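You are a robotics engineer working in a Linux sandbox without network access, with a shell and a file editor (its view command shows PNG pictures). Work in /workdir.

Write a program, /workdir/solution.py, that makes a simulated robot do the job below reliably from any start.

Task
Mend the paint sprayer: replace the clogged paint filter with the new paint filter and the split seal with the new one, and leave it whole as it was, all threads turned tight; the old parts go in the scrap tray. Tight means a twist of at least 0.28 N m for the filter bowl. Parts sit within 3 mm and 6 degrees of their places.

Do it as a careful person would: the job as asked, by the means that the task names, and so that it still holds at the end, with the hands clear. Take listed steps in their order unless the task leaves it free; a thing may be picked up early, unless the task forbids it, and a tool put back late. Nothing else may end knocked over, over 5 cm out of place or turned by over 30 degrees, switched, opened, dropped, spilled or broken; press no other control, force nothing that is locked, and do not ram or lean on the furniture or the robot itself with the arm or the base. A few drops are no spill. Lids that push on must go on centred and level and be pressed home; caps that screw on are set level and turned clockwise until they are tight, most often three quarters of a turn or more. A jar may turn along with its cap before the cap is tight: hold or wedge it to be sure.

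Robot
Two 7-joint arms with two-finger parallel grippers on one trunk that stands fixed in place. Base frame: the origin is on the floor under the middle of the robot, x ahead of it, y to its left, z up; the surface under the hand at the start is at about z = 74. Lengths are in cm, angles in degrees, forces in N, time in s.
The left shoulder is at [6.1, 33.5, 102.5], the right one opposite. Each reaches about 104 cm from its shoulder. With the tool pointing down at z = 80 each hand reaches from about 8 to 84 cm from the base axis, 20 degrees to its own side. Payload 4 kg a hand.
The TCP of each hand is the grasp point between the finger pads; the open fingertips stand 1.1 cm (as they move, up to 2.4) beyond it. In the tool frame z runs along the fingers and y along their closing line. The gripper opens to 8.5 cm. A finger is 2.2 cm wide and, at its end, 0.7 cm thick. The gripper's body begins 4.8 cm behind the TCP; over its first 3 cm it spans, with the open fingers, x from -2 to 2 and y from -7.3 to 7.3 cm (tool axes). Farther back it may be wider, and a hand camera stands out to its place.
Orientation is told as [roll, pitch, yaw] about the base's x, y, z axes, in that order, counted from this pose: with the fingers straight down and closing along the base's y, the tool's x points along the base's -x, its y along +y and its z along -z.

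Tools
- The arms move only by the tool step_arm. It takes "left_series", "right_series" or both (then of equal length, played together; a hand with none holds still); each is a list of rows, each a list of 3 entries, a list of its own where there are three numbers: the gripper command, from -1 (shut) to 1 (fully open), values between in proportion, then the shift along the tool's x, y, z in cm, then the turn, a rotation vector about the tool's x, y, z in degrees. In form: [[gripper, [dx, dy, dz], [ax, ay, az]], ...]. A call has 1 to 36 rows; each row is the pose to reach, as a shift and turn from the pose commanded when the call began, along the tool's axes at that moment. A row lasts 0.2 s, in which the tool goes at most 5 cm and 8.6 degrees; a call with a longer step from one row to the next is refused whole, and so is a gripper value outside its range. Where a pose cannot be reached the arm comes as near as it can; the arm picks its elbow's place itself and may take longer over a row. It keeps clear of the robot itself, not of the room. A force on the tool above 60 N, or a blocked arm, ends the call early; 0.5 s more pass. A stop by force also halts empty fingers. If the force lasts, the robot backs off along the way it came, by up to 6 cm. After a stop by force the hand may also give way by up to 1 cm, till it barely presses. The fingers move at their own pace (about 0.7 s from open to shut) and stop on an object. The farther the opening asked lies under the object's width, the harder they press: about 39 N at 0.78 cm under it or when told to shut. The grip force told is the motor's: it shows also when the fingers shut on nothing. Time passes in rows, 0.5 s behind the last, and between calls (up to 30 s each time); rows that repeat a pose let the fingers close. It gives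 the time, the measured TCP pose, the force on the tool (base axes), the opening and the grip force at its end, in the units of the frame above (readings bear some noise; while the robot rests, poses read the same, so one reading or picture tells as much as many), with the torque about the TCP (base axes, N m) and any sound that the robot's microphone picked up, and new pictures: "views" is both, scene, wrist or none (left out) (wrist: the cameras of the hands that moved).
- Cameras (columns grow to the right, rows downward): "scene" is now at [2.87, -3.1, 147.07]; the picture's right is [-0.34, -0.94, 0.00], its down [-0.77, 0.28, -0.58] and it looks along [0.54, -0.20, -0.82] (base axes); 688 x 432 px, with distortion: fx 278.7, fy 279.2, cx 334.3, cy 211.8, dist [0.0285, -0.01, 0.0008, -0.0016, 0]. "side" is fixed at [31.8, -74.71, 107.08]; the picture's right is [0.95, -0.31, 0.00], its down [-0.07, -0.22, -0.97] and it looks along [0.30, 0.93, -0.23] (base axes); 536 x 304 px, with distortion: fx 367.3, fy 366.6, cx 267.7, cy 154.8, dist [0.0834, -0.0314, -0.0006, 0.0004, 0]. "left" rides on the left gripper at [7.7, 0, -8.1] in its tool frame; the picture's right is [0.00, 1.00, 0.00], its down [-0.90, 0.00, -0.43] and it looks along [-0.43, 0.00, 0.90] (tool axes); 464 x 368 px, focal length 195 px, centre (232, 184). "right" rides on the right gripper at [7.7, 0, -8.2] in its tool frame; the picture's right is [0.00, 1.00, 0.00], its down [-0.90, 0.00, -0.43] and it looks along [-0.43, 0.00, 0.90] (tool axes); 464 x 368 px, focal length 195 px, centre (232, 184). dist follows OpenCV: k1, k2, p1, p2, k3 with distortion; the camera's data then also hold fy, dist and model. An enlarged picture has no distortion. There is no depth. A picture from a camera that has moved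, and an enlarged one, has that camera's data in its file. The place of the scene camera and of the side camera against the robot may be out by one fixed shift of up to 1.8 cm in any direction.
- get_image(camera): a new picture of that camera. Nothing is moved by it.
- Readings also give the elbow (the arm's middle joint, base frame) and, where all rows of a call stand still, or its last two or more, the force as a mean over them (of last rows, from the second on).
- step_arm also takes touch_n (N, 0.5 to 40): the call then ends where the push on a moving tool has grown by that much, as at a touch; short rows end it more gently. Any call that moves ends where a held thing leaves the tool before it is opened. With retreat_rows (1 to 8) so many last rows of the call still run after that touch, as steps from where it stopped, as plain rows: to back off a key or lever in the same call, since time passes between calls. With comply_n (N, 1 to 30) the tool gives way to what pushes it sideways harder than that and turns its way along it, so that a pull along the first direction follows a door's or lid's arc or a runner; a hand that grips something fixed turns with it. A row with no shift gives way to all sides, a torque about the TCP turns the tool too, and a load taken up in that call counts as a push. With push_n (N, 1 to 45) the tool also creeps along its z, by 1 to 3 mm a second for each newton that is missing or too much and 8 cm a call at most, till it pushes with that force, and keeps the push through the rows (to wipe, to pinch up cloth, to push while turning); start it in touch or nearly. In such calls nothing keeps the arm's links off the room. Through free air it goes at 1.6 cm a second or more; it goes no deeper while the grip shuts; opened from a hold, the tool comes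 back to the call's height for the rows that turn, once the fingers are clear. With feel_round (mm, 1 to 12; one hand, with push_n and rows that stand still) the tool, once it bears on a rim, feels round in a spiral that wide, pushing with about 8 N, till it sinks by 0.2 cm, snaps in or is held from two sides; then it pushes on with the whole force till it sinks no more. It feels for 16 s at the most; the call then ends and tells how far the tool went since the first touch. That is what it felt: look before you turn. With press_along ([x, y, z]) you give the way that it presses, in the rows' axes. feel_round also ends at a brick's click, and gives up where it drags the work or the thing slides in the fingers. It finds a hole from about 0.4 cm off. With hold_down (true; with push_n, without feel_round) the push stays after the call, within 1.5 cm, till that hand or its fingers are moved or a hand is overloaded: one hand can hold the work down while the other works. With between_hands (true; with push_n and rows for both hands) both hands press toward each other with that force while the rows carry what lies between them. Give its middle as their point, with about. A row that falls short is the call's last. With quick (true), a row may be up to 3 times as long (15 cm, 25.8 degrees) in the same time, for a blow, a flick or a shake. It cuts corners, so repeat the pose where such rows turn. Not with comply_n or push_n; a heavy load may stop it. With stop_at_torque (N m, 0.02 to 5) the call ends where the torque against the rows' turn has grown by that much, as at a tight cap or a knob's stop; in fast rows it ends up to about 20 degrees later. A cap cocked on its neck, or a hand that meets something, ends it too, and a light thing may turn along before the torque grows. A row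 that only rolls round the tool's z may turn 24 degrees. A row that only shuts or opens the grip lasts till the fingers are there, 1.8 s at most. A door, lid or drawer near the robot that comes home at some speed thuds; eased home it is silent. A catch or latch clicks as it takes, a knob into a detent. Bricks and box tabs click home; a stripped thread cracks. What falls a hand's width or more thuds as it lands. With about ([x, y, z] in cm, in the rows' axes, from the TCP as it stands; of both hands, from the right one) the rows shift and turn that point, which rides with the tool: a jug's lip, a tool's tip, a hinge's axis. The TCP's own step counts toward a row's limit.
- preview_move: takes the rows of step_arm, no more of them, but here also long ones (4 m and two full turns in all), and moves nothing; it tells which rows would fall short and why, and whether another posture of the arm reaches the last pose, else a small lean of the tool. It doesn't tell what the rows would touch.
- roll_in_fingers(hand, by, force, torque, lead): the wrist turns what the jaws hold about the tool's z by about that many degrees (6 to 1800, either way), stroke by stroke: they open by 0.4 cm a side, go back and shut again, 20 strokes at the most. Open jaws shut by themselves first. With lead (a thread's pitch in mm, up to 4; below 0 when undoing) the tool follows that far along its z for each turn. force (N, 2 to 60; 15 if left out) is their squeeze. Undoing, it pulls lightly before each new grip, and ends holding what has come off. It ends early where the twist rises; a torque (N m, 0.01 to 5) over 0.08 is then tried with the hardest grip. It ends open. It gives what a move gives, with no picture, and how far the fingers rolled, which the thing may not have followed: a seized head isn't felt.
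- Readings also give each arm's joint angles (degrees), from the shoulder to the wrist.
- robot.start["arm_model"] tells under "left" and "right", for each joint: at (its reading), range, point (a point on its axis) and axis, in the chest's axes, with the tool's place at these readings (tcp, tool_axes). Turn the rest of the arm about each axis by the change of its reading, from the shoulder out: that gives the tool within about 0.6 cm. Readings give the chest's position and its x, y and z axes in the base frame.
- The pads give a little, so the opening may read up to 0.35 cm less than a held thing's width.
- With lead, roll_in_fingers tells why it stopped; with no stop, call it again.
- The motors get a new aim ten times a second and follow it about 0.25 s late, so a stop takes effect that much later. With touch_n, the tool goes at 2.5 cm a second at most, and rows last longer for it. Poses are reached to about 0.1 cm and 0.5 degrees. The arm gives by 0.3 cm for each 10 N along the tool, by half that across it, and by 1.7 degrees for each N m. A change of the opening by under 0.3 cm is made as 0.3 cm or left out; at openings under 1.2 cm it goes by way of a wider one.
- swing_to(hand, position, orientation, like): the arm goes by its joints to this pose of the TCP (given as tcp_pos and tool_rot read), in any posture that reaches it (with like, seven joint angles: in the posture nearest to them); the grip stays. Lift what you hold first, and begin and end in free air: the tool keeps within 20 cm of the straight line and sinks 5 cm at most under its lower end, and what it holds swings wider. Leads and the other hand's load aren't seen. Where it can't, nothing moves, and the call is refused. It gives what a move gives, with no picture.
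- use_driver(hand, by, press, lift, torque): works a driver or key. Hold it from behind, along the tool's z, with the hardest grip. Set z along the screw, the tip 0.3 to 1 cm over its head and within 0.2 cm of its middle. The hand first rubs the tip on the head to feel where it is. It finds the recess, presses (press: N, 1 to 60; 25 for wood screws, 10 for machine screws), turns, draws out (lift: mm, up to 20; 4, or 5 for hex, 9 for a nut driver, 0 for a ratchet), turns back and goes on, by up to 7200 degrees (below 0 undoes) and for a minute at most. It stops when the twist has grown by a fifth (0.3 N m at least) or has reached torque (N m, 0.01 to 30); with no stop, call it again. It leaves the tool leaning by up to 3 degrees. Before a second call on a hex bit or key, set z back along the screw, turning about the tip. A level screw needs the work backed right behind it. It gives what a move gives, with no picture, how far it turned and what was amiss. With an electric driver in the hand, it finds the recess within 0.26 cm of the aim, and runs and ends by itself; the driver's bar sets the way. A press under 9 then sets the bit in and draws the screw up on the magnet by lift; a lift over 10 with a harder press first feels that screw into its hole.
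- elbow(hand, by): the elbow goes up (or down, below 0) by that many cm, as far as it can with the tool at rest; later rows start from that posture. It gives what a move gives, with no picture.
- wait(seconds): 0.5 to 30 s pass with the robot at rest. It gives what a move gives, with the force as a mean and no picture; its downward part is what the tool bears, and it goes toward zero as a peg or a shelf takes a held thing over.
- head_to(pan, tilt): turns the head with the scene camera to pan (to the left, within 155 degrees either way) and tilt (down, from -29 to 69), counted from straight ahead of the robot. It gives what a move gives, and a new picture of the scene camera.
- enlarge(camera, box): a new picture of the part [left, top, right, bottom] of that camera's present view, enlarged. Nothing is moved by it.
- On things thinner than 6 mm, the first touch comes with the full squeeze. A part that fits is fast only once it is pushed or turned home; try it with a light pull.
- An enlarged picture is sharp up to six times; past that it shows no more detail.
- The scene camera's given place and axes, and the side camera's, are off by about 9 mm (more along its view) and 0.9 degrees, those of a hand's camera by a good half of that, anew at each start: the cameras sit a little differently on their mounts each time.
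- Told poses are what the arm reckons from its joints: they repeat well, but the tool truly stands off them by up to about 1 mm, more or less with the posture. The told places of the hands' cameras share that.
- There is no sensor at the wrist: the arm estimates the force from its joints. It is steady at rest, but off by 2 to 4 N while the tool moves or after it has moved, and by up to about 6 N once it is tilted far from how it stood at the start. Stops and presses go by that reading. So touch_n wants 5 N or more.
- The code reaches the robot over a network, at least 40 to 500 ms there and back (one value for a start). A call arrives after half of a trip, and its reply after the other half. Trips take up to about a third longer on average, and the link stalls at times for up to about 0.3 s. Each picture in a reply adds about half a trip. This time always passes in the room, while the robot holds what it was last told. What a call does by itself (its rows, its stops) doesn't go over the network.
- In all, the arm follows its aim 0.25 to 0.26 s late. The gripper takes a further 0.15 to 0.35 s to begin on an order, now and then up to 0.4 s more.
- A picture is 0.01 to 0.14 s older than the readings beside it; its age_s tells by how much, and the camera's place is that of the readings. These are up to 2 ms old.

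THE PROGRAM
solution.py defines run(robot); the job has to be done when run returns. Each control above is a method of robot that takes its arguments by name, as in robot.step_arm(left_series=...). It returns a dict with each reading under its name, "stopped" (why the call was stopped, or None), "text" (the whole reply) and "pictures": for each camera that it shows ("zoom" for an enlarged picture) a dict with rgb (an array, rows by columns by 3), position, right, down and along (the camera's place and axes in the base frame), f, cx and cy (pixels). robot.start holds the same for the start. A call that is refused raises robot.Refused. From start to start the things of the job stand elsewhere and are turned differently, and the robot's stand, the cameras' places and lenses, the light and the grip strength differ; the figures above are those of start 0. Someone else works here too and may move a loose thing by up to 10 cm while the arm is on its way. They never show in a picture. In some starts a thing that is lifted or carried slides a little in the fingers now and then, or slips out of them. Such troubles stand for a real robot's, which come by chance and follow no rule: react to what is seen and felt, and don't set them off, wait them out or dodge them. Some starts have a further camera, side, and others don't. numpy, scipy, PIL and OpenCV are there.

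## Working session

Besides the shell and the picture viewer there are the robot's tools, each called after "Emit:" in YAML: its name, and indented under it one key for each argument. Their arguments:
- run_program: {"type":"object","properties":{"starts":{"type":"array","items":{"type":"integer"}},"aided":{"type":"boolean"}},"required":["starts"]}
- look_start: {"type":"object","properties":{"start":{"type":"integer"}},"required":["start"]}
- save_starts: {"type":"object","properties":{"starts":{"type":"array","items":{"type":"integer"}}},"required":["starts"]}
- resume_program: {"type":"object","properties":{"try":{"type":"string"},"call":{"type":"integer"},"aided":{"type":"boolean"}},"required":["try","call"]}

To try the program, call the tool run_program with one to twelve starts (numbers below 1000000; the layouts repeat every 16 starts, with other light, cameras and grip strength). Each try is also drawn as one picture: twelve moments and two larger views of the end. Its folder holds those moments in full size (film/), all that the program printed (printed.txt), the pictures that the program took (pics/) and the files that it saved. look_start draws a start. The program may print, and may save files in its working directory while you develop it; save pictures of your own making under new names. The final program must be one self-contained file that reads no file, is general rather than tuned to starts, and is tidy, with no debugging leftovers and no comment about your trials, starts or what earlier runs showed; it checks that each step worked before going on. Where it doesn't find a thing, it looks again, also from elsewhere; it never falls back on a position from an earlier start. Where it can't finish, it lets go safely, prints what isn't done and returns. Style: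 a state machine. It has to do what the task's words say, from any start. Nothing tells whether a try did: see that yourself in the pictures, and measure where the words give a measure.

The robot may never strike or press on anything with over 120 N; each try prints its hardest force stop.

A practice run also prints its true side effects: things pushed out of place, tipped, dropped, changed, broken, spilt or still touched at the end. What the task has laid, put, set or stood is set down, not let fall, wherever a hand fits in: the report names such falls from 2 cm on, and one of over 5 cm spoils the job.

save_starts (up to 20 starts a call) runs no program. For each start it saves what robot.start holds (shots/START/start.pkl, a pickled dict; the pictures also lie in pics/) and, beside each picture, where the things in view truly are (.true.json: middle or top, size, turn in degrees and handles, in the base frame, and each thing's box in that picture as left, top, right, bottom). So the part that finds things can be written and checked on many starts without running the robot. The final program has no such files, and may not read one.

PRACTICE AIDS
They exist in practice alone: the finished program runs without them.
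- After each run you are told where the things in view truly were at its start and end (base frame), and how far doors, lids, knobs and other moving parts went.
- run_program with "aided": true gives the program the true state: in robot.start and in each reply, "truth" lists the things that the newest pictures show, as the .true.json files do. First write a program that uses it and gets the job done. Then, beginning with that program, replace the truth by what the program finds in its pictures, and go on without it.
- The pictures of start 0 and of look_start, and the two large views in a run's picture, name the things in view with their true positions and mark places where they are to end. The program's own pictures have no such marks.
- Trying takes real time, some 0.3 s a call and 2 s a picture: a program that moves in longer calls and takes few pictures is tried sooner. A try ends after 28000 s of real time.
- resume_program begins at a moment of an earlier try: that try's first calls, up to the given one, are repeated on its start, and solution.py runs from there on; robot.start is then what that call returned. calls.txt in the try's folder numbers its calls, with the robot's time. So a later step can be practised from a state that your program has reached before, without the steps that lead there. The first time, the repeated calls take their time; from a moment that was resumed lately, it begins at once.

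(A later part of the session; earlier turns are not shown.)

```bash
cd /workdir && cat src/20_vision.py src/30_arm.py
```

```text
# ---------------------------------------------------------------- pictures

class View:
    """A picture and its camera; mount is the camera's measured offset from its told pose."""

    def __init__(self, picture, mount=None):
        self.rgb = picture["rgb"]
        self.blockers = []
        self.told = Pose(picture["position"], Rotation.from_matrix(
            np.column_stack([picture["right"], picture["down"], picture["along"]])).as_matrix())
        self.focal = np.array([picture["f"], picture.get("fy", picture["f"])], float)
        self.centre = np.array([picture["cx"], picture["cy"]], float) - 0.5
        self.dist = picture.get("dist")
        self.layers = {}
        self.remount(np.zeros(6) if mount is None else mount)

    def remount(self, mount):
        self.pose = Pose(self.told.to_world(mount[:3]), self.told.R @ turn(mount[3:]))

    def project(self, points):
        local = self.pose.to_local(points)
        xy = local[..., :2] / np.maximum(local[..., 2:], 0.5)
        if self.dist is not None:
            k1, k2, p1, p2, k3 = self.dist
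            x, y = xy[..., 0], xy[..., 1]
            r2 = np.minimum(x * x + y * y, 3.0)
            gain = 1 + r2 * (k1 + r2 * (k2 + r2 * k3))
            xy = np.stack([x * gain + 2 * p1 * x * y + p2 * (r2 + 2 * x * x),
                           y * gain + 2 * p2 * x * y + p1 * (r2 + 2 * y * y)], -1)
        return xy * self.focal + self.centre

    def ray(self, pixels):
        xy = (np.asarray(pixels, float) - self.centre) / self.focal
        if self.dist is not None:
            xy = cv2.undistortPoints(xy.reshape(-1, 1, 2), np.eye(3),
                                     np.asarray(self.dist, float)).reshape(xy.shape)
        return unit(np.concatenate([xy, np.ones_like(xy[..., :1])], -1)) @ self.pose.R.T

    def on_level(self, pixels, z):
        ray = self.ray(pixels)
        return self.pose.p + ray * (z - self.pose.p[2]) / np.minimum(ray[..., 2:], -0.02)

    def inside(self, pixels, border=1.0):
        height, width = self.rgb.shape[:2]
        return ((pixels >= border) & (pixels <= np.array([width, height]) - 1 - border)).all(-1)

    def scale_at(self, point):
        """Pixels to a centimetre."""
        return self.focal[0] / max(self.pose.to_local(point)[2], 1.0)

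    def sees(self, points):
        return self.inside(self.project(points)) & in_sight(self.pose.p, points, self.blockers)

    def patches(self, hue, cooling=0.0):
        """The patches of a hue; cooling takes that much of a warm cast out of the picture first."""
        low, high, saturation, brightness = HUES[hue]
        rgb = cv2.GaussianBlur(self.rgb * np.float32([1 - cooling, 1, 1 + cooling]), (0, 0), 1.0)
        h, s, v = cv2.split(cv2.cvtColor(rgb, cv2.COLOR_RGB2HSV))
        return blobs(((h - low) % 360 <= high - low) & (s >= saturation) & (v >= brightness))

    def slopes(self, blur):
        """How the blurred colour changes to the right and downward."""
        if blur not in self.layers:
            smooth = cv2.GaussianBlur(self.layer("colour"), (0, 0), blur)
            self.layers[blur] = [cv2.Sobel(smooth, cv2.CV_32F, dx, 1 - dx) * (blur + 1) / 8 for dx in (1, 0)]
        return self.layers[blur]

    def layer(self, name):
        """How much each pixel has of a hue or a shade, or its logarithmic colour."""
        if name not in self.layers:
            rgb = cv2.GaussianBlur(self.rgb.astype(np.float32), (0, 0), 0.8)
            r, g, b = cv2.split(rgb)
            total = r + g + b + 30
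            self.layers[name] = {
                "orange": lambda: (r - b) / total,
                "red": lambda: (r - np.maximum(g, b)) / total,
                "green": lambda: (g - r) / total,
                "blue": lambda: (b - r) / total,
                "pale": lambda: np.log(rgb.min(2) + 20),
                "dark": lambda: -np.log(rgb.max(2) + 20),
                "colour": lambda: np.log(rgb + 20),
            }[name]()
        return self.layers[name]


def sample(image, pixels):
    pixels = np.asarray(pixels, np.float32)
    flat = pixels.reshape(len(pixels), -1, 2)
    values = cv2.remap(image, flat[..., 0], flat[..., 1], cv2.INTER_LINEAR, borderMode=cv2.BORDER_REPLICATE)
    return values.reshape(pixels.shape[:-1] + image.shape[2:])


def circle_edge(centre, axis, radius, count=72):
    """An edge is (points, tangents, directions out of the thing, which points show)."""
    points, out = rim(centre, axis, radius, count)
    return points, np.cross(axis, out), out, np.ones(count, bool)


def cylinder_edge(eye, centre, axis, radius, length, count=72, side_count=6):
    """The outline of a cylinder as the eye sees it."""
    parts = []
    for end in (1, -1):
        points, tangents, out, _ = circle_edge(centre + end * axis * length / 2, axis, radius, count)
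        sight = unit(eye - points)
        face, wall = end * sight @ axis, np.sum(sight * out, 1)
        parts.append((points, tangents, out + end * axis, (face * wall < 0) & (np.abs(wall) > 0.03)))
    across = (eye - centre) - axis * np.dot(eye - centre, axis)
    near = min(radius / max(np.linalg.norm(across), 1e-6), 1.0)
    steps = np.linspace(-0.4, 0.4, side_count)[:, None] * length * axis
    for side in (1, -1):
        out = near * unit(across) + side * np.sqrt(1 - near ** 2) * np.cross(axis, unit(across))
        parts.append((centre + radius * out + steps, np.tile(axis, (side_count, 1)),
                      np.tile(out, (side_count, 1)), np.full(side_count, near < 0.8)))
    return join_edges(parts)


def box_edge(eye, box, rounding=0.1):
    """The outline of a box with rounded edges as the eye sees it."""
    eye, core, parts = box.pose.to_local(eye), box.half - rounding, []
    for k, pair in itertools.product(range(3), itertools.product((1, -1), repeat=2)):
        along, signs = np.eye(3)[k], np.insert(pair, k, 0)
        across = eye * (1 - along) - core * signs
        near = min(rounding / np.linalg.norm(across), 1.0)
        aside = np.cross(along, unit(across))
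        out = near * unit(across) + np.sqrt(1 - near ** 2) * aside * np.sign(aside @ signs)
        count = int(3 * core[k])
        points = core * signs + rounding * out + np.linspace(-0.8, 0.8, count)[:, None] * core[k] * along
        parts.append((box.pose.to_world(points), np.tile(box.pose.R[:, k], (count, 1)),
                      np.tile(box.pose.R @ out, (count, 1)), np.full(count, (out * signs).min() > -0.02)))
    return join_edges(parts)


def join_edges(parts):
    return tuple(np.concatenate(column) for column in zip(*parts))


def edge_in_view(view, edge):
    """Pixels of an edge, their outward normals, and which of them can be seen."""
    points, tangents, out, shown = edge
    pixels = view.project(points)
    along = unit(view.project(points + 0.01 * tangents) - pixels)
    normals = np.column_stack([along[:, 1], -along[:, 0]])
    flip = np.sum(normals * (view.project(points + 0.01 * out) - pixels), 1) < 0
    normals[flip] *= -1
    return pixels, normals, shown & view.inside(pixels, 3)


def nearest_steps(view, layer, pixels, normals, reach):
    """Along each normal, the offset to the best step in the layer, and that step's height.

    In a layer of one hue or shade only steps that fall outward count."""
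    reach = int(np.ceil(reach)) + 2
    offsets = np.arange(-reach - 1, reach + 2)
    along = np.column_stack([-normals[:, 1], normals[:, 0]])
    line = pixels[:, None] + offsets[None, :, None] * normals[:, None]
    profile = sum(sample(view.layer(layer), line + k * along[:, None]) for k in (-2, -1, 0, 1, 2)) / 5
    slope = profile[:, :-2] - profile[:, 2:]
    slope = np.linalg.norm(slope, axis=2) / np.sqrt(3) if slope.ndim == 3 else np.maximum(slope, 0)
    offsets = offsets[1:-1]
    peak = (slope[:, 1:-1] >= slope[:, :-2]) & (slope[:, 1:-1] > slope[:, 2:])
    merit = np.sqrt(slope[:, 1:-1]) * peak * np.exp(-0.7 * (offsets[1:-1] / reach) ** 2)
    rows, best = np.arange(len(pixels)), merit.argmax(1) + 1
    before, top, after = slope[rows, best - 1], slope[rows, best], slope[rows, best + 1]
    fine = 0.5 * (before - after) / np.minimum(before - 2 * top + after, -1e-9)
    return offsets[best] + np.clip(fine, -1, 1), top * (merit.max(1) > 0)


def trace_edge(view, layer, edge, reach_cm):
    """The picture's steps near an edge: (indices, pixels, normals, number of points in sight)."""
    pixels, normals, shown = edge_in_view(view, edge)
    index = np.flatnonzero(shown)
    index = index[view.sees(edge[0][index])]
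    if len(index) == 0:
        return index, pixels[index], normals[index], 0
    reach = max(reach_cm * view.scale_at(edge[0].mean(0)), 1.5)
    offset, height = nearest_steps(view, layer, pixels[index], normals[index], reach)
    keep = height > max(LEAST_STEP[layer], 0.2 * np.percentile(height, 75))
    found = pixels[index] + offset[:, None] * normals[index]
    return index[keep], found[keep], normals[index][keep], len(index)


def fit_edges(views, layer, model, guess, spread, reaches=(0.4, 0.2, 0.1, 0.05)):
    """Moves the numbers of model(numbers, view) -> edge till it lies on the pictures' steps.

    spread is how far each number may stray from its guess. Gives the numbers, and for each
    view the share of the edge that the picture bears out."""
    guess, spread = np.asarray(guess, float), np.asarray(spread, float)
    numbers = guess.copy()

    def misses(x, traces):
        edges = [model(x, view) for view in views]
        return [np.sum((view.project(edge[0][index]) - found) * normals, 1)
                for view, edge, (index, found, normals, _) in zip(views, edges, traces)]

    for reach in reaches:
        traces = [trace_edge(view, layer, model(numbers, view), reach) for view in views]
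        slack = [max(0.7, 0.25 * reach * view.scale_at(model(numbers, view)[0].mean(0))) for view in views]
        for _ in range(4):
            miss = misses(numbers, traces)
            weight = np.concatenate([1 / (1 + (m / s) ** 2) / s ** 2 for m, s in zip(miss, slack)]) / 4
            miss = np.concatenate(miss)
            slopes = np.column_stack([(np.concatenate(misses(numbers + step, traces)) - miss) / 1e-4
                                      for step in 1e-4 * np.eye(len(numbers))])
            numbers = numbers - np.linalg.solve(
                slopes.T @ (slopes * weight[:, None]) + np.diag(spread ** -2),
                slopes.T @ (miss * weight) + (numbers - guess) / spread ** 2)
    shares = [np.sum(np.abs(m) < 2.2 * s) / max(trace[3], 20)
              for m, s, trace in zip(misses(numbers, traces), slack, traces)]
    return numbers, np.array(shares)


def match_edge(view, edge, shifts, blur_cm):
    """How well the picture's steps follow the edge when it is moved by each of the shifts."""
    points, tangents, out, shown = edge
    if not shown.any():
        return np.zeros(len(shifts))
    _, normals, _ = edge_in_view(view, (points + shifts.mean(0), tangents, out, shown))
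    points, normals = points[shown], normals[shown]
    blur = max(blur_cm * view.scale_at(points[0] + shifts.mean(0)), 0.5)
    slopes = view.slopes(round(blur, 1))
    scores = []
    for chunk in np.array_split(shifts, len(shifts) // 2000 + 1):
        pixels = view.project(chunk[:, None] + points)
        gx, gy = (sample(slope, pixels) for slope in slopes)
        nx, ny = normals[:, :1], normals[:, 1:]
        across, along = np.linalg.norm(gx * nx + gy * ny, axis=2), np.linalg.norm(gx * ny - gy * nx, axis=2)
        step = np.maximum(across - along, 0) * view.inside(pixels)
        scores.append(np.mean(step / (step + 0.1), axis=1))
    return np.concatenate(scores)


def level_grid(half, step):
    ticks = np.arange(-half, half + step / 2, step)
    return np.array([(x, y, 0.0) for x in ticks for y in ticks])


def blobs(mask, least=6):
    """The pixels of each patch of the mask, the largest first."""
    count, labels, stats, _ = cv2.connectedComponentsWithStats(mask.astype(np.uint8))
    order = sorted(range(1, count), key=lambda i: -stats[i, cv2.CC_STAT_AREA])[:25]
    return [np.argwhere(labels == i)[:, ::-1].astype(float) for i in order if stats[i, cv2.CC_STAT_AREA] >= least]


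def footprint(view, pixels, z):
    """The rectangle that pixels cover on a level: middle, long side, short side, heading of the long side."""
    hull = cv2.convexHull(pixels.astype(np.float32))[:, 0]
    (x, y), (a, b), heading = cv2.minAreaRect(view.on_level(hull, z)[:, :2].astype(np.float32))
    return np.array([x, y, z]), max(a, b), min(a, b), heading + (90 if b > a else 0)

# ---------------------------------------------------------------- the arms

def fingertip(opening):
    """How far the fingertips stand beyond the TCP."""
    swing = -0.094 + opening / 11.43
    return 5.715 * np.sqrt(1 - swing ** 2) - 3.24


def hand_boxes(pose, opening):
    """The hand and the wrist as boxes."""
    half, tip = opening / 2, fingertip(opening)
    spans = [((-2.0, -4.0, -8.0), (2.0, 4.0, -4.8)),
             ((-3.7, -3.7, -16.0), (3.7, 3.7, -7.8)),
             ((-4.4, -4.4, -35.0), (4.4, 4.4, -16.0)),
             ((-5.5, -2.0, -11.8), (-3.0, 2.0, -7.4)),
             ((3.5, -4.7, -16.5), (8.2, 4.7, -13.2)),
             ((3.5, -1.0, -12.5), (7.0, 1.0, -9.0)),
             ((6.2, -2.2, -10.8), (9.8, 2.2, -7.4))]
    fingers = [(PAD_HALF_WIDTH, half, half + 0.7, tip - 3.75, tip),
               (0.8, half + 0.7, half + 1.3, tip - 3.75, tip - 1.0),
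               (1.6, half + 0.3, half + 2.3, tip - 5.0, tip - 3.4),
               (2.0, half * 0.5, half + 3.1, -4.8, tip - 4.6),
               (1.6, 3.0, 6.0 + 0.15 * opening, -9.5 + 0.3 * (FULL_OPENING - opening), -4.2)]
    for x, inner, outer, back, front in fingers:
        spans += [((-x, inner, back), (x, outer, front)), ((-x, -outer, back), (x, -inner, front))]
    return [Box("hand", pose, low, high) for low, high in spans]


@functools.lru_cache(maxsize=None)
def hand_points(tenths):
    """Points over the hand in its own frame, at an opening given in mm."""
    boxes = hand_boxes(Pose(np.zeros(3), np.eye(3)), tenths / 10)
    return np.concatenate([box.surface(1.1 if box.half.max() < 2.1 else 2.2 if box.half.max() < 5 else 4.4)
                           for box in boxes])


def split_attitude(R):
    """A tool orientation as its lean from straight down (a level rotation vector) and its heading."""
    lean = least_turn(-UP, R[:, 2])
    return turn_of(lean), heading_of(-(lean.T @ R)[:, 0])


def attitude(lean, heading):
    return turn(lean) @ turn(UP * heading) @ FINGERS_DOWN


def straight(start, goal, step=3.5, degrees=7.5):
    """The poses of a straight move."""
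    count = max(np.linalg.norm(goal.p - start.p) / step, np.linalg.norm(turn_of(start.R.T @ goal.R)) / degrees)
    count = max(int(np.ceil(count)), 1)
    return [start.toward(goal, i / count) for i in range(1, count + 1)]


class Arm:
    """One arm with its hand and camera."""

    def __init__(self, robot, side):
        self.robot, self.side = robot, side
        self.outward = 1.0 if side == "left" else -1.0
        start = robot.start
        model = start["arm_model"][side]
        chest = Pose(start["chest position"], np.array(start["chest axes"]).T)
        joints = chest.to_world(model["point"])
        self.shoulder = joints[1]
        self.upper, self.fore = np.linalg.norm(joints[3] - joints[1]), np.linalg.norm(joints[5] - joints[3])
        self.wrist_length = np.linalg.norm(chest.to_world(model["tcp"]) - joints[5])
        self.grip = 1.0
        still = {side + "_series": [[self.grip, [0, 0, 0], [0, 0, 0]]]}
        self.lens = dict(self.read(robot.step_arm(**still, views="wrist"))["pictures"][side])
        self.camera = self.pose.inverse().carrying(View(self.lens).told)
        self.mount = np.zeros(6)
        self.load = None
        self.rest = Pose(REST_PLACE * [1, self.outward, 1], attitude(np.zeros(3), REST_HEADING * self.outward))

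    def read(self, reply):
        self.pose = Pose(reply[self.side + "_tcp_pos"],
                         Rotation.from_euler("xyz", reply[self.side + "_tool_rot"], degrees=True).as_matrix()
                         @ FINGERS_DOWN)
        self.opening = reply[self.side + "_opening"]
        self.force = np.array(reply[self.side + "_contact_force"])
        self.torque = np.array(reply[self.side + "_wrist_torque"])
        self.joints = reply[self.side + "_joint angles"]
        self.roll = self.outward * self.joints[6]
        return reply

    # -- what the arm can reach

    def posture(self, pose):
        """Spare length of the arm, bend of the wrist, roll of the hand and twist of the forearm at a pose."""
        tool_z = pose.R[:, 2]
        span = pose.p - self.wrist_length * tool_z - self.shoulder
        length, longest = np.linalg.norm(span), self.upper + self.fore
        along = span / length
        usable = min(length, longest - 0.01)
        foot = (self.upper ** 2 - self.fore ** 2 + usable ** 2) / (2 * usable)
        side = unit(np.cross(UP, along))
        bulge = unit(np.cross(along, side) + 0.18 * self.outward * side)
        forearm = unit(usable * along - foot * along - np.sqrt(max(self.upper ** 2 - foot ** 2, 0)) * bulge)
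        hinge = np.cross(forearm, tool_z)
        return (longest - length, angle_between(forearm, tool_z), wrapped(270 - heading_of(hinge @ pose.R)),
                angle_between(hinge, np.cross(bulge, along)))

    def strain(self, pose):
        """Nought for an easy pose, infinite for one that is out of reach."""
        spare, bend, roll, twist = self.posture(pose)
        if spare < 1.2 or not 22 < bend < 111 or abs(roll) > 156 or twist > 115:
            return np.inf
        return (0.2 * max(4.0 - spare, 0) ** 2 + 0.015 * max(9.0 - spare, 0) ** 2
                + 0.005 * max(bend - 98, 38 - bend, 0) ** 2 + 0.001 * max(abs(roll) - 120, 0) ** 2
                + 0.003 * max(twist - 80, 0) ** 2)

    def drawn_in(self, pose, spare=2.0):
        """The pose, moved level toward the shoulder as far as its reach needs."""
        span = pose.p - self.wrist_length * pose.R[:, 2] - self.shoulder
        widest = np.sqrt(max((self.upper + self.fore - spare) ** 2 - span[2] ** 2, 1.0))
        level = at_height(span, 0)
        return pose.shifted(-unit(level) * max(np.linalg.norm(level) - widest, 0))

    def eye(self, pose):
        return pose.carrying(self.camera).to_world(self.mount[:3])

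    # -- moving

    def follow(self, poses, hold=1, **options):
        """Plays the poses; gives the reason for an early stop, or None."""
        poses = list(poses)
        while poses:
            start, rows = self.pose, []
            for pose in poses[:36 - hold]:
                turned = turn_of(start.R.T @ pose.R)
                if rows and np.linalg.norm(turned) > 160:
                    break
                rows.append([self.grip, start.to_local(pose.p).tolist(), turned.tolist()])
            poses = poses[len(rows):]
            reply = self.read(self.robot.step_arm(**{self.side + "_series": rows + rows[-1:] * hold},
                                                  views="none", **options))
            if reply["stopped"]:
                return reply["stopped"]
            if "out of reach" in reply["text"] and np.linalg.norm(start.to_world(rows[-1][1]) - self.pose.p) > 0.6:
                return "the way is out of reach"
        return None

    def go(self, poses, **options):
        stop = self.follow(poses, **options)
        if stop:
            raise Setback(f"the {self.side} hand was stopped: {stop}")

    def shift(self, by, step=2.5, **options):
        self.go(straight(self.pose, self.pose.shifted(by), step), **options)

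    def settle(self, goal, within=0.02):
        """Trims the pose in free air till it reads as the goal."""
        for _ in range(4):
            if (np.linalg.norm(goal.p - self.pose.p) < within
                    and np.linalg.norm(turn_of(self.pose.R.T @ goal.R)) < 10 * within):
                return
            self.go(straight(self.pose, goal, 1.5))

    def feel(self, by, newtons=6.0, step=0.15):
        """Moves gently till a touch; tells whether there was one."""
        return self.follow(straight(self.pose, self.pose.shifted(by), step), touch_n=newtons) is not None

    def feel_round(self, millimetres):
        """Presses lightly down and feels in a spiral for the way in."""
        self.follow([self.pose], hold=2, push_n=8, feel_round=millimetres, press_along=(-UP @ self.pose.R).tolist())

    def roll_part(self, degrees, **options):
        """Turns the threaded part between the fingers; gives how far they rolled, and why they stopped."""
        reply = self.read(self.robot.roll_in_fingers(hand=self.side, by=degrees, force=30,
                                                     lead=THREAD_PITCH_MM * int(np.sign(degrees)), **options))
        self.grip = min(self.opening / FULL_OPENING * 2 - 1, 1.0)
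        return abs(reply["fingers rolled"]), reply["stopped"] or ""

    def set_opening(self, width):
        self.grip = float(np.clip(width / FULL_OPENING * 2 - 1, -1, 1))
        self.follow([self.pose], hold=2)

    def holding(self):
        """Whether there is a load between the fingers."""
        return self.load is not None and -0.6 < self.opening - 2 * self.load.radius < 0.4

    def check_hold(self):
        if self.load is not None and not self.holding():
            raise Setback(f"the {self.load.name} is not in the fingers")

    def unwind(self):
        """At rest, takes up the usual posture if the joints stand far from it."""
        if np.abs(np.subtract(self.joints, REST_JOINTS)).max() > 70:
            log('UNWIND',self.side,self.joints)
            self.swing_to_rest()

    def swing_to_rest(self):
        angles = Rotation.from_matrix(self.rest.R @ FINGERS_DOWN).as_euler("xyz", degrees=True)
        self.read(self.robot.swing_to(hand=self.side, position=self.rest.p.tolist(), orientation=angles.tolist(),
                                      like=REST_JOINTS))

    # -- looking

    def look(self, points=None, past_load=True):
        """A picture from the hand's camera, enlarged on the points if there are any."""
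        if points is None:
            picture = self.robot.get_image(camera=self.side)["pictures"][self.side]
        else:
            whole = View(self.lens)
            whole.told = self.pose.carrying(self.camera)
            whole.remount(self.mount)
            picture = enlarged(self.robot, self.side, whole, points)
        view = View(picture, self.mount)
        view.tool = view.told.carrying(self.camera.inverse())
        view.blockers = hand_boxes(view.tool, self.opening)
        if past_load and self.load is not None:
            view.blockers.append(self.load.carried(view.tool))
        return view


def enlarged(robot, camera, whole, points):
    height, width = whole.rgb.shape[:2]
    pixels, size = whole.project(points), np.array([width, height])
    half = np.clip((pixels.max(0) - pixels.min(0)) / 2, size / 12, size / 2)
    middle = np.clip((pixels.max(0) + pixels.min(0)) / 2, half, size - half)
    box = [int(v) for v in np.concatenate([middle - half, middle + half])]
    return robot.enlarge(camera=camera, box=box)["pictures"]["zoom"]


def ball(centre, radius):
    return centre + radius * np.vstack([np.eye(3), -np.eye(3)])
```

```bash
cd /workdir && cat src/40_bench.py src/50_find.py
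```

```text
# ---------------------------------------------------------------- the bench

def filter_at(name, centre, axis=UP):
    return Cylinder(name, centre, axis, FILTER_RADIUS, FILTER_LENGTH)


def seal_at(name, centre, axis=UP):
    return Cylinder(name, centre, axis, SEAL_RADIUS, SEAL_THICKNESS)


def bowl_at(centre, axis=UP):
    return Cylinder("bowl", centre, axis, CAP_RADIUS, BOWL_LENGTH)


def post(name, foot, radius, low, high):
    return Cylinder(name, foot + UP * (low + high) / 2, UP, radius, high - low)


class Bench:
    """What is known of the things on the bench."""

    def __init__(self):
        self.sprayer = self.block = self.tray = self.front = None
        self.parts = {}
        self.missing = {}           # for each part whose place is in doubt, where to look first
        self.clear_ground()

    def neck(self, height):
        return self.sprayer.p + UP * height

    def home(self, name, foot=None):
        """A part as it sits in the whole sprayer, whose neck has its foot there."""
        foot = self.sprayer.p if foot is None else foot
        if name == "bowl":
            return bowl_at(foot + UP * (BOWL_HOME + BOWL_LENGTH / 2))
        if "filter" in name:
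            return filter_at(name, foot + UP * (NECK_SEAT + FILTER_LENGTH / 2))
        return seal_at(name, foot + UP * (NECK_SEAT + SEAL_THICKNESS / 2))

    def on_neck(self, part):
        return flat_distance(part.centre, self.sprayer.p) < 1.5 and part.axis[2] > 0.8

    def at_home(self, part):
        home = self.home(part.name).centre
        return (flat_distance(part.centre, home) < 0.5 and abs(part.centre[2] - home[2]) < 0.45
                and angle_between(part.axis, UP) < 7)

    def in_tray(self, point):
        return self.tray is not None and np.abs(self.tray.to_local(point)[:2]).max() < TRAY_HALF - TRAY_WALL

    def level_under(self, point):
        """The height of the level that lies under a point."""
        tops = [box.top() for box in self.solids() if isinstance(box, Box) and box.top() < point[2] + 0.3
                and box.distance(at_height(point, box.top() - 0.05)) < 0]
        return max(tops + [BENCH_Z + TRAY_FLOOR * self.in_tray(point)])

    def record(self, part):
        """Notes a part's place, set square on what bears it if it stands or lies very nearly so."""
        upright = part.axis[2] > 0.5
        axis = UP if upright else unit(at_height(part.axis, 0))
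        height = self.level_under(part.centre) + (part.length / 2 if upright else part.radius)
        if angle_between(axis, part.axis) < 7 and abs(height - part.centre[2]) < 0.6 and not self.on_neck(part):
            part = part.placed(at_height(part.centre, height), axis)
        self.parts[part.name] = part
        self.missing.pop(part.name, None)
        self.claim(ball(part.centre, 2.0))

    def doubt(self, name, *places):
        """Has a part looked for again, first where it was last known and at these places."""
        last = [self.parts.pop(name).centre] if name in self.parts else []
        self.missing[name] = last + list(places) + self.missing.get(name, [])

    def solids(self, without=()):
        solids = [Box("bench", level_pose(UP * BENCH_Z, 0), (-200, -200, -20), (200, 200, 0))]
        if self.sprayer is not None:
            solids += [Box(name, self.sprayer, low, high) for name, (low, high) in SPRAYER_BOXES.items()]
            solids += [post("neck", self.sprayer.p, *step) for step in NECK_STEPS]
        if self.block is not None:
            solids += [Box("block", self.block, *BLOCK_BOX),
                       post("peg", self.block.p, PEG_RADIUS, 0, PEG_SHOULDER + SEAL_THICKNESS),
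                       post("socket", self.block.to_world([SOCKET_AT, 0, 0]), SOCKET_RADIUS, 0, SOCKET_TOP)]
        if self.tray is not None:
            solids += [Box("tray", Pose(self.tray.p, self.tray.R @ turn(UP * side)),
                           (TRAY_HALF - TRAY_WALL, -TRAY_HALF, 0), (TRAY_HALF, TRAY_HALF, TRAY_HEIGHT))
                       for side in (0, 90, 180, 270)]
        return [solid for solid in solids + list(self.parts.values()) if solid.name not in without]

    def cruising_height(self):
        """A height that clears everything on the bench."""
        if self.sprayer is None or self.missing:
            return BENCH_Z + TALLEST + 1.5
        return max(solid.top() for solid in self.solids()) + 2.5

    def claim(self, points):
        """Widens the ground that the job's things are known to cover."""
        self.ground = np.concatenate([self.ground, np.atleast_2d(points)[:, :2]])

    def outside(self, points, before=0.0):
        """How far points lie beyond that ground, with a strip before it added."""
        corners = np.concatenate([self.ground, self.ground - [before, 0.0]]).astype(np.float32)
        corners = cv2.convexHull(corners, clockwise=False)[:, 0].astype(float)
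        sides = unit(np.roll(corners, -1, 0) - corners)
        normals = np.column_stack([sides[:, 1], -sides[:, 0]])
        return (points[..., :2] @ normals.T - np.sum(corners * normals, 1)).max(-1)

    def clear_ground(self):
        self.ground = np.zeros((0, 2))


# ---------------------------------------------------------------- planning

def body_of(opening, load=None):
    """Points over the hand and what it holds, in the tool's frame."""
    points = hand_points(int(round(opening * 10)))
    return points if load is None else np.concatenate([points, load.surface(1.0)])


def raised(pose, body, height):
    return pose.shifted(UP * max(height - pose.to_world(body)[:, 2].min(), 0))


def subdivided(corners):
    return [pose for start, goal in zip(corners, corners[1:]) for pose in straight(start, goal)]


def load_for(part, slant, bite):
    """The part in the tool's frame when it is gripped near its top, bite from the fingertips.

    With a slant above nought the hand leans so that its camera is on the upper side."""
    axis = np.array([np.sin(np.radians(slant)), 0, -np.cos(np.radians(slant))])
    centre = UP * (fingertip(2 * part.radius) - bite) - axis * max(part.length / 2 - 1.3, 0)
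    return Cylinder(part.name, centre, axis, part.radius, part.length)


def aligned(pose, load, target):
    """The nearest pose that has the load where the target is."""
    R = least_turn(pose.R @ load.axis, target.axis) @ pose.R
    return Pose(target.centre - R @ load.centre, R)


def holding_poses(load, target):
    """The poses all round the target's axis that have the load there, with the fingers pointing downward."""
    closing = unit([0, 1, 0] - load.axis * load.axis[1])
    in_tool = np.column_stack([np.cross(closing, load.axis), closing, load.axis])
    frame = turn(UP * heading_of(target.axis)) @ turn([0, angle_between(UP, target.axis), 0])
    turns = [frame @ turn(UP * spin) @ in_tool.T for spin in range(0, 360, 15 if target.axis[2] > 0.5 else 180)]
    return [Pose(target.centre - R @ load.centre, R) for R in turns if R[2, 2] < -0.5]


class Planner:
    """Weighs poses and routes against the bench."""

    def __init__(self, bench):
        self.bench = bench

    def risk(self, poses, body, without=()):
        """Nought where the body stays well clear at all the poses, infinite where it touches."""
        points = np.concatenate([pose.to_world(body) for pose in poses])
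        unknown = np.minimum(self.bench.outside(points, 14.0), BENCH_Z + UNKNOWN_HEIGHT - points[:, 2]).max()
        risk = 0.1 * max(unknown - 3.0, 0) ** 2
        points = points[points[:, 2] < BENCH_Z + TALLEST + 2]
        for solid in self.bench.solids(without) if len(points) else ():
            room = solid.distance(points).min()
            if room < 0.05:
                return np.inf
            risk += max(2.0 - room, 0) ** 2 / (room + 0.1)
        return risk

    def climb(self, arm, pose, body):
        """The poses from this one up to the cruising height."""
        rise = raised(pose, body, self.bench.cruising_height()).p[2] - pose.p[2]
        return [pose] + [arm.drawn_in(pose.shifted(UP * h), min(2.0, arm.posture(pose)[0]))
                         for h in np.linspace(0, rise, int(np.ceil(rise / 2.8)) + 1)[1:]]

    def sweep(self, arm, start, goal, body=None):
        """Poses from start to goal, the hand rolling the way round that its wrist allows.

        With a body, they keep it at the cruising height."""
        (lean0, heading0), (lean1, heading1) = split_attitude(start.R), split_attitude(goal.R)
        spare = min(2.0, arm.posture(start)[0], arm.posture(goal)[0])
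        height, short, best = self.bench.cruising_height(), wrapped(heading1 - heading0), None
        for swing in (short, short - 360 * np.sign(short)):
            count = np.ceil(max(np.linalg.norm(goal.p - start.p) / 3.2,
                                np.hypot(swing, np.linalg.norm(lean1 - lean0)) / 6.5, 1))
            poses = [Pose(start.p + s * (goal.p - start.p), attitude(lean0 + s * (lean1 - lean0), heading0 + s * swing))
                     for s in np.linspace(0, 1, int(count) + 1)]
            poses[1:-1] = [arm.drawn_in(pose if body is None else raised(pose, body, height), spare)
                           for pose in poses[1:-1]]
            rolls = np.unwrap([arm.roll] + [arm.posture(pose)[2] for pose in poses], period=360)
            if best is None or abs(rolls[-1]) < best[0] - 20:
                best = abs(rolls[-1]), poses
        return best[1]

    def route(self, arm, goal):
        """Straight to a near goal if the way is free; else up, across and down."""
        body = body_of(arm.opening, arm.load)
        if np.linalg.norm(goal.p - arm.pose.p) < 8:
            direct = self.sweep(arm, arm.pose, goal)
            if self.risk(direct, body) < self.risk([arm.pose, goal], body) + 0.3 < np.inf:
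                return subdivided(direct)
        up, down = self.climb(arm, arm.pose, body), self.climb(arm, goal, body)[::-1]
        return subdivided(up[:-1] + self.sweep(arm, up[-1], down[0], body) + down[1:])

    def effort(self, arm, pose):
        """A small cost for the way to a pose."""
        return 0.01 * np.linalg.norm(pose.p - arm.pose.p) + 0.002 * abs(arm.posture(pose)[2] - arm.roll)

    def best_pose(self, arm, load, targets, rise, limit=np.inf):
        """The (cost, pose, target) that is best for taking or leaving the load at one of the (cost, target)s.

        The hand comes and goes straight down and up by rise."""
        width, best = 2 * load.radius, (limit, None, None)
        hand = np.concatenate([body_of(width)[::2], body_of(width + FINGER_ROOM)])
        laden = body_of(width, load)
        options = [(cost + arm.strain(pose) + arm.strain(pose.shifted(UP * rise)) + self.effort(arm, pose), pose, target)
                   for cost, target in targets for pose in holding_poses(load, target)]
        for cost, pose, target in sorted(options, key=lambda option: option[0]):
            if cost >= best[0]:
                break
            cost += self.risk([pose, pose.shifted(UP * 2.0)], hand, [load.name])
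            if cost < best[0]:
                climb = self.climb(arm, pose.shifted(UP * rise), laden)
                cost += 0.5 * self.risk(climb, hand[::2], [load.name])
                best = min(best, (cost, pose, target), key=lambda option: option[0])
        return best

    def best_grip(self, arms, parts, grips, targets, rises):
        """The (arm, load, pose, part) that is best for taking one of the parts to one of the targets, or None.

        grips are (cost, slant, bite); rises are for the taking and the leaving."""
        least, best = np.inf, None
        for (cost, slant, bite), arm in itertools.product(sorted(grips), arms):
            load = load_for(parts[0], slant, bite)
            taking, pose, part = self.best_pose(arm, load, [(cost, part) for part in parts], rises[0], least)
            if pose is not None:
                leaving, there, _ = self.best_pose(arm, load, targets, rises[1], least - taking)
                if there is not None:
                    least, best = taking + leaving, (arm, load, pose, part)
        return best

    def viewpoints(self, arm, point, radius, eyes):
        """Each (cost, pose, eye's number) that puts the camera at one of the eyes with a free view round the point."""
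        body, found = body_of(arm.opening, arm.load), []
        lowest = self.bench.cruising_height()
        leans = [np.zeros(3)] + [size * turn(UP * way)[0] for size in (14, 28) for way in range(0, 360, 60)]
        for lean, heading in itertools.product(leans, range(0, 360, 30)):
            R = attitude(lean, heading)
            hang = (body @ R[2]).min()
            for k, eye in enumerate(eyes):
                pose = Pose(eye - R @ arm.camera.to_world(arm.mount[:3]), R)
                x, y, z = (point - eye) @ R
                wide = np.degrees(radius / np.linalg.norm(point - eye))
                if (pose.p[2] + hang > lowest and -15 + wide < np.degrees(np.arctan2(-x, z)) < 30 - wide
                        and abs(np.degrees(np.arctan2(y, z))) < 42 - wide):
                    cost = arm.strain(pose)
                    if cost < np.inf:
                        found.append((cost + self.risk([pose], body[::3]), pose, k))
        return found

    def eyes_over(self, point, radius, slopes):
        """Places for a camera, above a point and aside from it by these slopes."""
        height = max(self.bench.cruising_height() + 13.5 - point[2], 2.9 * radius)
        return [point + height * (UP + slope * turn(UP * way)[0])
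                for slope in slopes for way in (range(0, 360, 60) if slope else (0,))]

    def calibration_poses(self, arm, point, count=6):
        """Views of a point that tell the most about the camera's mount, in the order of the wrist's roll."""
        options = self.viewpoints(arm, point, 3.0, self.eyes_over(point, 3.0, (0, 0.3, 0.6)))
        options = [(cost, pose) for cost, pose, _ in options if cost < 2.0]
        if len(options) < count:
            return []

        def swayed(seen):
            return np.hstack([-np.eye(3), np.radians(np.cross(np.eye(3), seen))])

        lessons = []
        for _, pose in options:
            camera = pose.carrying(arm.camera)
            x, y, z = seen = camera.to_local(point)
            lens = np.array([[1, 0, -x / z], [0, 1, -y / z], [0, 0, 0.25]]) / 0.04
            slopes = lens @ np.hstack([swayed(seen), camera.R.T])
            lessons.append(slopes.T @ slopes)
        wanted = np.vstack([swayed(arm.camera.to_local([0, 0, depth])) for depth in (0, 8, 20)])
        known, chosen = np.diag(np.concatenate([MOUNT_SPREAD, [3.0, 3.0, 0.1]]) ** -2), []
        for _ in range(count):
            doubt = np.einsum("ij,njk,ik->n", wanted, np.linalg.inv(known + np.array(lessons))[:, :6, :6], wanted)
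            best = int(np.argmin(np.log(doubt) + 0.03 * np.array([cost for cost, _ in options])))
            known = known + lessons.pop(best)
            chosen.append(options.pop(best)[1])
        return sorted(chosen, key=lambda pose: abs(arm.posture(pose)[2] - 180 * np.sign(arm.roll)))


# ---------------------------------------------------------------- spotting the parts

def level_map(view, image, centre, half, step):
    """The image laid out on the level of centre, with the place of each cell and whether it shows."""
    ticks = np.arange(-half, half + step / 2, step)
    places = centre + np.stack(np.meshgrid(ticks, ticks, [0.0], indexing="ij"), -1)[:, :, 0]
    pixels = view.project(places)
    return sample(image, pixels), places, view.inside(pixels)


def spot_shape(view, layer, near, half, step, zones, headings=(0,)):
    """The (place, heading)s within half of near at which a level shape stands out, the best first.

    zones(x, y) gives the shape piece by piece: a mask of its inside, then masks of what lies beside it."""
    image, places, shown = level_map(view, view.layer(layer), near, half + 3, step)
    ticks = np.arange(-28, 29) * step
    grid = np.stack(np.meshgrid(ticks, ticks, [0.0], indexing="ij"), -1)[:, :, 0]

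    def mean_over(mask):
        return cv2.filter2D(image, -1, (mask / mask.sum()).astype(np.float32))

    scores = []
    for heading in headings:
        local = grid @ turn(UP * heading)
        steps = [mean_over(inside) - np.max([mean_over(mask) for mask in beside], axis=0)
                 for inside, *beside in zones(local[..., 0], local[..., 1])]
        scores.append(np.sort(steps, axis=0)[1:5].mean(0) * shown)
    score, best = np.max(scores, axis=0), np.array(headings)[np.argmax(scores, axis=0)]
    peak = (score >= cv2.dilate(score, np.ones((21, 21)))) & (score > LEAST_CONTRAST[layer])
    order = np.argsort(-score[peak])[:4]
    return list(zip(places[peak][order], best[peak][order]))


def ring_zones(x, y):
    radius, sector = np.hypot(x, y), np.floor(np.arctan2(y, x) / np.pi * 4) % 8
    return [[(radius > low) & (radius < high) & (sector == k) for low, high in ((1.55, 2.0), (0.6, 1.2), (2.35, 2.8))]
            for k in range(8)]


def bar_zones(length, width):
    def zones(x, y):
        along, across = np.abs(x) - length / 2, np.abs(y) - width / 2
        core, third = (along < -0.2) & (across < -0.2), np.floor(3 * x / length + 1.5)
        sides = [[core & (third == k), (third == k) & (across > 0.5) & (across < 1.2) & (y * side > 0)]
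                 for k in range(3) for side in (1, -1)]
        return sides + [[core & (third == k), (across < -0.2) & (along > 0.6) & (along < 1.4) & (x * (k - 1) > 0)]
                        for k in (0, 2)]
    return zones


def spot_rings(view, name, near, half):
    """Guesses for a seal that lies level, its middle at the height of near."""
    spots = spot_shape(view, PART_LAYERS[name], near + UP * SEAL_THICKNESS / 2, half, 0.16, ring_zones)
    return [seal_at(name, at_height(place, near[2])) for place, _ in spots]


def spot_new_filter(view):
    """Guesses for the new filter, standing or lying, from the blue patches of its caps."""
    patches = [patch for patch in view.patches("blue")[:5]
               if len(patch) > 0.25 * view.scale_at(view.on_level(patch[0], BENCH_Z)) ** 2]
    guesses = []
    for patch in patches:
        middle = cv2.minEnclosingCircle(cv2.convexHull(patch.astype(np.float32))[:, 0])[0]
        top = view.on_level(middle, BENCH_Z + FILTER_LENGTH)
        guesses.append(filter_at("new filter", top - UP * (FILTER_LENGTH - FILTER_CAP) / 2))
    for one, other in itertools.combinations(patches, 2):
        a, b = (view.on_level(patch.mean(0), BENCH_Z + FILTER_RADIUS + 0.3) for patch in (one, other))
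        if abs(flat_distance(a, b) - (FILTER_LENGTH - FILTER_CAP)) < 1.2:
            guesses.append(filter_at("new filter", at_height((a + b) / 2, BENCH_Z + FILTER_RADIUS), b - a))
    return guesses


def spot_part(view, name, near, half):
    """Guesses for a part that has come to rest on the bench within half of near."""
    if name == "new filter":
        return spot_new_filter(view)
    if name == "old filter":
        spots = spot_shape(view, "pale", at_height(near, BENCH_Z + 1.5), half, 0.25,
                           bar_zones(FILTER_LENGTH, 2 * FILTER_RADIUS), range(0, 180, 12))
        return [filter_at(name, place, turn(UP * heading)[:, 0]) for place, heading in spots]
    if name == "bowl":
        return []
    return spot_rings(view, name, at_height(near, BENCH_Z + 0.6), half)


# ---------------------------------------------------------------- measuring the parts

def ring_edge(eye, seal):
    return cylinder_edge(eye, seal.centre, seal.axis, SEAL_RADIUS, SEAL_OUTLINE, side_count=1)


def caps_edge(eye, part):
    """The edges of the new filter's two coloured caps."""
    parts = []
    for end in (1, -1):
        axis = end * part.axis
        inner = part.end(end) - axis * FILTER_CAP
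        points, tangents, out, _ = circle_edge(inner, axis, FILTER_RADIUS if (eye - inner) @ axis > 0 else MESH_RADIUS, 48)
        parts.append((points, tangents, 0.2 * out - axis, np.sum(unit(eye - points) * out, 1) > 0.1))
        points, tangents, out, shown = cylinder_edge(eye, part.end(end) - axis * (FILTER_CAP + FILTER_BEVEL) / 2, axis,
                                                     FILTER_RADIUS, FILTER_CAP - FILTER_BEVEL, 48, 5)
        parts.append((points, tangents, out, shown & ((points - part.end(end)) @ axis > 0.02 - FILTER_CAP)))
    return join_edges(parts)


def rod_edge(eye, part):
    """The outline of the old filter."""
    return cylinder_edge(eye, part.centre, part.axis, FILTER_RADIUS - 0.02, FILTER_LENGTH - FILTER_BEVEL, 40, 24)


def bowl_edge(eye, bowl, rims):
    """These rims of the bowl, as an eye above its cap sees them."""
    parts = []
    for radius, depth in rims:
        points, tangents, out, _ = circle_edge(bowl.end(1) - depth * bowl.axis, bowl.axis, radius, 60)
        sight = unit(eye - points)
        rise, facing = sight @ bowl.axis, np.sum(sight * out, 1)
        if depth < 1.0:
            shown = (depth == 0) | (facing + rise > 0.1)
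        else:
            shown = (facing > 0.03) & (radius + facing / rise * (depth - 1.8) > CAP_RADIUS - 0.05)
        parts.append((points, tangents, out, shown))
    return join_edges(parts)


def measure_bowl(view, bowl, half, rise, tilt):
    """The bowl fitted near a guess, and the share of its rims that show.

    Its top is sought within half to the sides and rise in height; tilt is how far its axis may stray."""
    frame = frame_about(bowl.axis)

    def bowl_of(x):
        axis = turn(frame[:, :2] @ x[3:]) @ bowl.axis
        return bowl_at(x[:3] - axis * BOWL_LENGTH / 2, axis)

    def cap_of(x, _=None):
        return bowl_edge(view.pose.p, bowl_of(x), CAP_RIMS)

    def whole_of(x, _=None):
        return bowl_edge(view.pose.p, bowl_of(x), CAP_RIMS + COLLAR_RIMS)

    numbers, spread = np.array([*bowl.end(1), 0, 0]), [half, half, rise, tilt, tilt]
    points, tangents, out, shown = cap_of(numbers)
    shifts = level_grid(half + rise, 0.08) @ frame.T
    numbers[:3] += shifts[match_edge(view, (points, tangents, out, shown & view.sees(points)), shifts, 0.06).argmax()]
    numbers, _ = fit_edges([view], "colour", cap_of, numbers, spread, (0.15, 0.1, 0.06))
    if tilt >= 1:
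        leans = [np.array([*numbers[:3], *lean[:2]]) for lean in level_grid(tilt, 1.0)]
        numbers = max(leans, key=lambda x: match_edge(view, whole_of(x), np.zeros((1, 3)), 0.08)[0])
    numbers, shares = fit_edges([view], "colour", whole_of, numbers, spread, (0.12, 0.06))
    return bowl_of(numbers), shares[0]


def cracks_of(view, seal):
    """How clearly the three pale cracks of the old seal show; one of them may be hidden."""
    face = rim(seal.end(1), seal.axis, SEAL_RADIUS - 0.25, 120)[0]
    shade = sample(view.layer("pale"), view.project(face))
    ridge = shade - np.maximum(np.roll(shade, 4), np.roll(shade, -4))
    ridge = np.max([np.roll(ridge, k) for k in (-1, 0, 1)], axis=0)
    return np.sort(ridge.reshape(3, -1), axis=0)[1].max()


def fit_part(view, part, edge_of, spread, reaches):
    """A part fitted near a guess, and the share of its edges that show.

    spread is for its place (x, y, z), its lean and its swing to the side."""
    lean = unit(np.cross(UP, part.axis + [1e-6, 0, 0]))
    pivots = np.column_stack([lean, np.cross(part.axis, lean)])

    def part_of(x):
        return part.placed(x[:3], turn(pivots @ x[3:]) @ part.axis)

    numbers, shares = fit_edges([view], PART_LAYERS[part.name], lambda x, _: edge_of(view.pose.p, part_of(x)),
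                                [*part.centre, 0, 0], spread, reaches)
    return part_of(numbers), shares[0]


def measure_part(view, part, loose):
    """The part as it shows near a guess, and the share of its edges that show.

    Unless loose, the guess's height and lean are trusted."""
    upright = part.axis[2] > 0.5
    if part.name == "bowl" and upright:
        fits = [measure_bowl(view, part, 0.7, 0.1, 0.01)]
        fits += [measure_bowl(view, part.placed(part.centre + UP * rise, part.axis), 0.4, 0.25, 6.0)
                 for rise in ((-0.8, -0.4, 0.0, 0.4) if loose else ())]
        return max(fits, key=lambda fit: fit[1])
    edge_of = {"new filter": caps_edge, "old filter": rod_edge}.get(part.name, ring_edge)
    fits = [fit_part(view, part, edge_of, [0.6, 0.6, rise, lean, lean if upright else 8.0], (0.6, 0.3, 0.15, 0.08, 0.05))
            for rise, lean in ([(0.6, 8.0), (0.6, 0.4)] if loose else [(0.05, 0.4)])]
    if part.name == "old filter" and upright:
        top, score = find_disc(view, part.end(1), ((FILTER_RADIUS, 0), (FILTER_BORE, 0)), 0.6, 0.06)
        if score > 0.6:
            return part.placed(top - part.axis * FILTER_LENGTH / 2, part.axis), score
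    return max(fits, key=lambda fit: fit[1])
```

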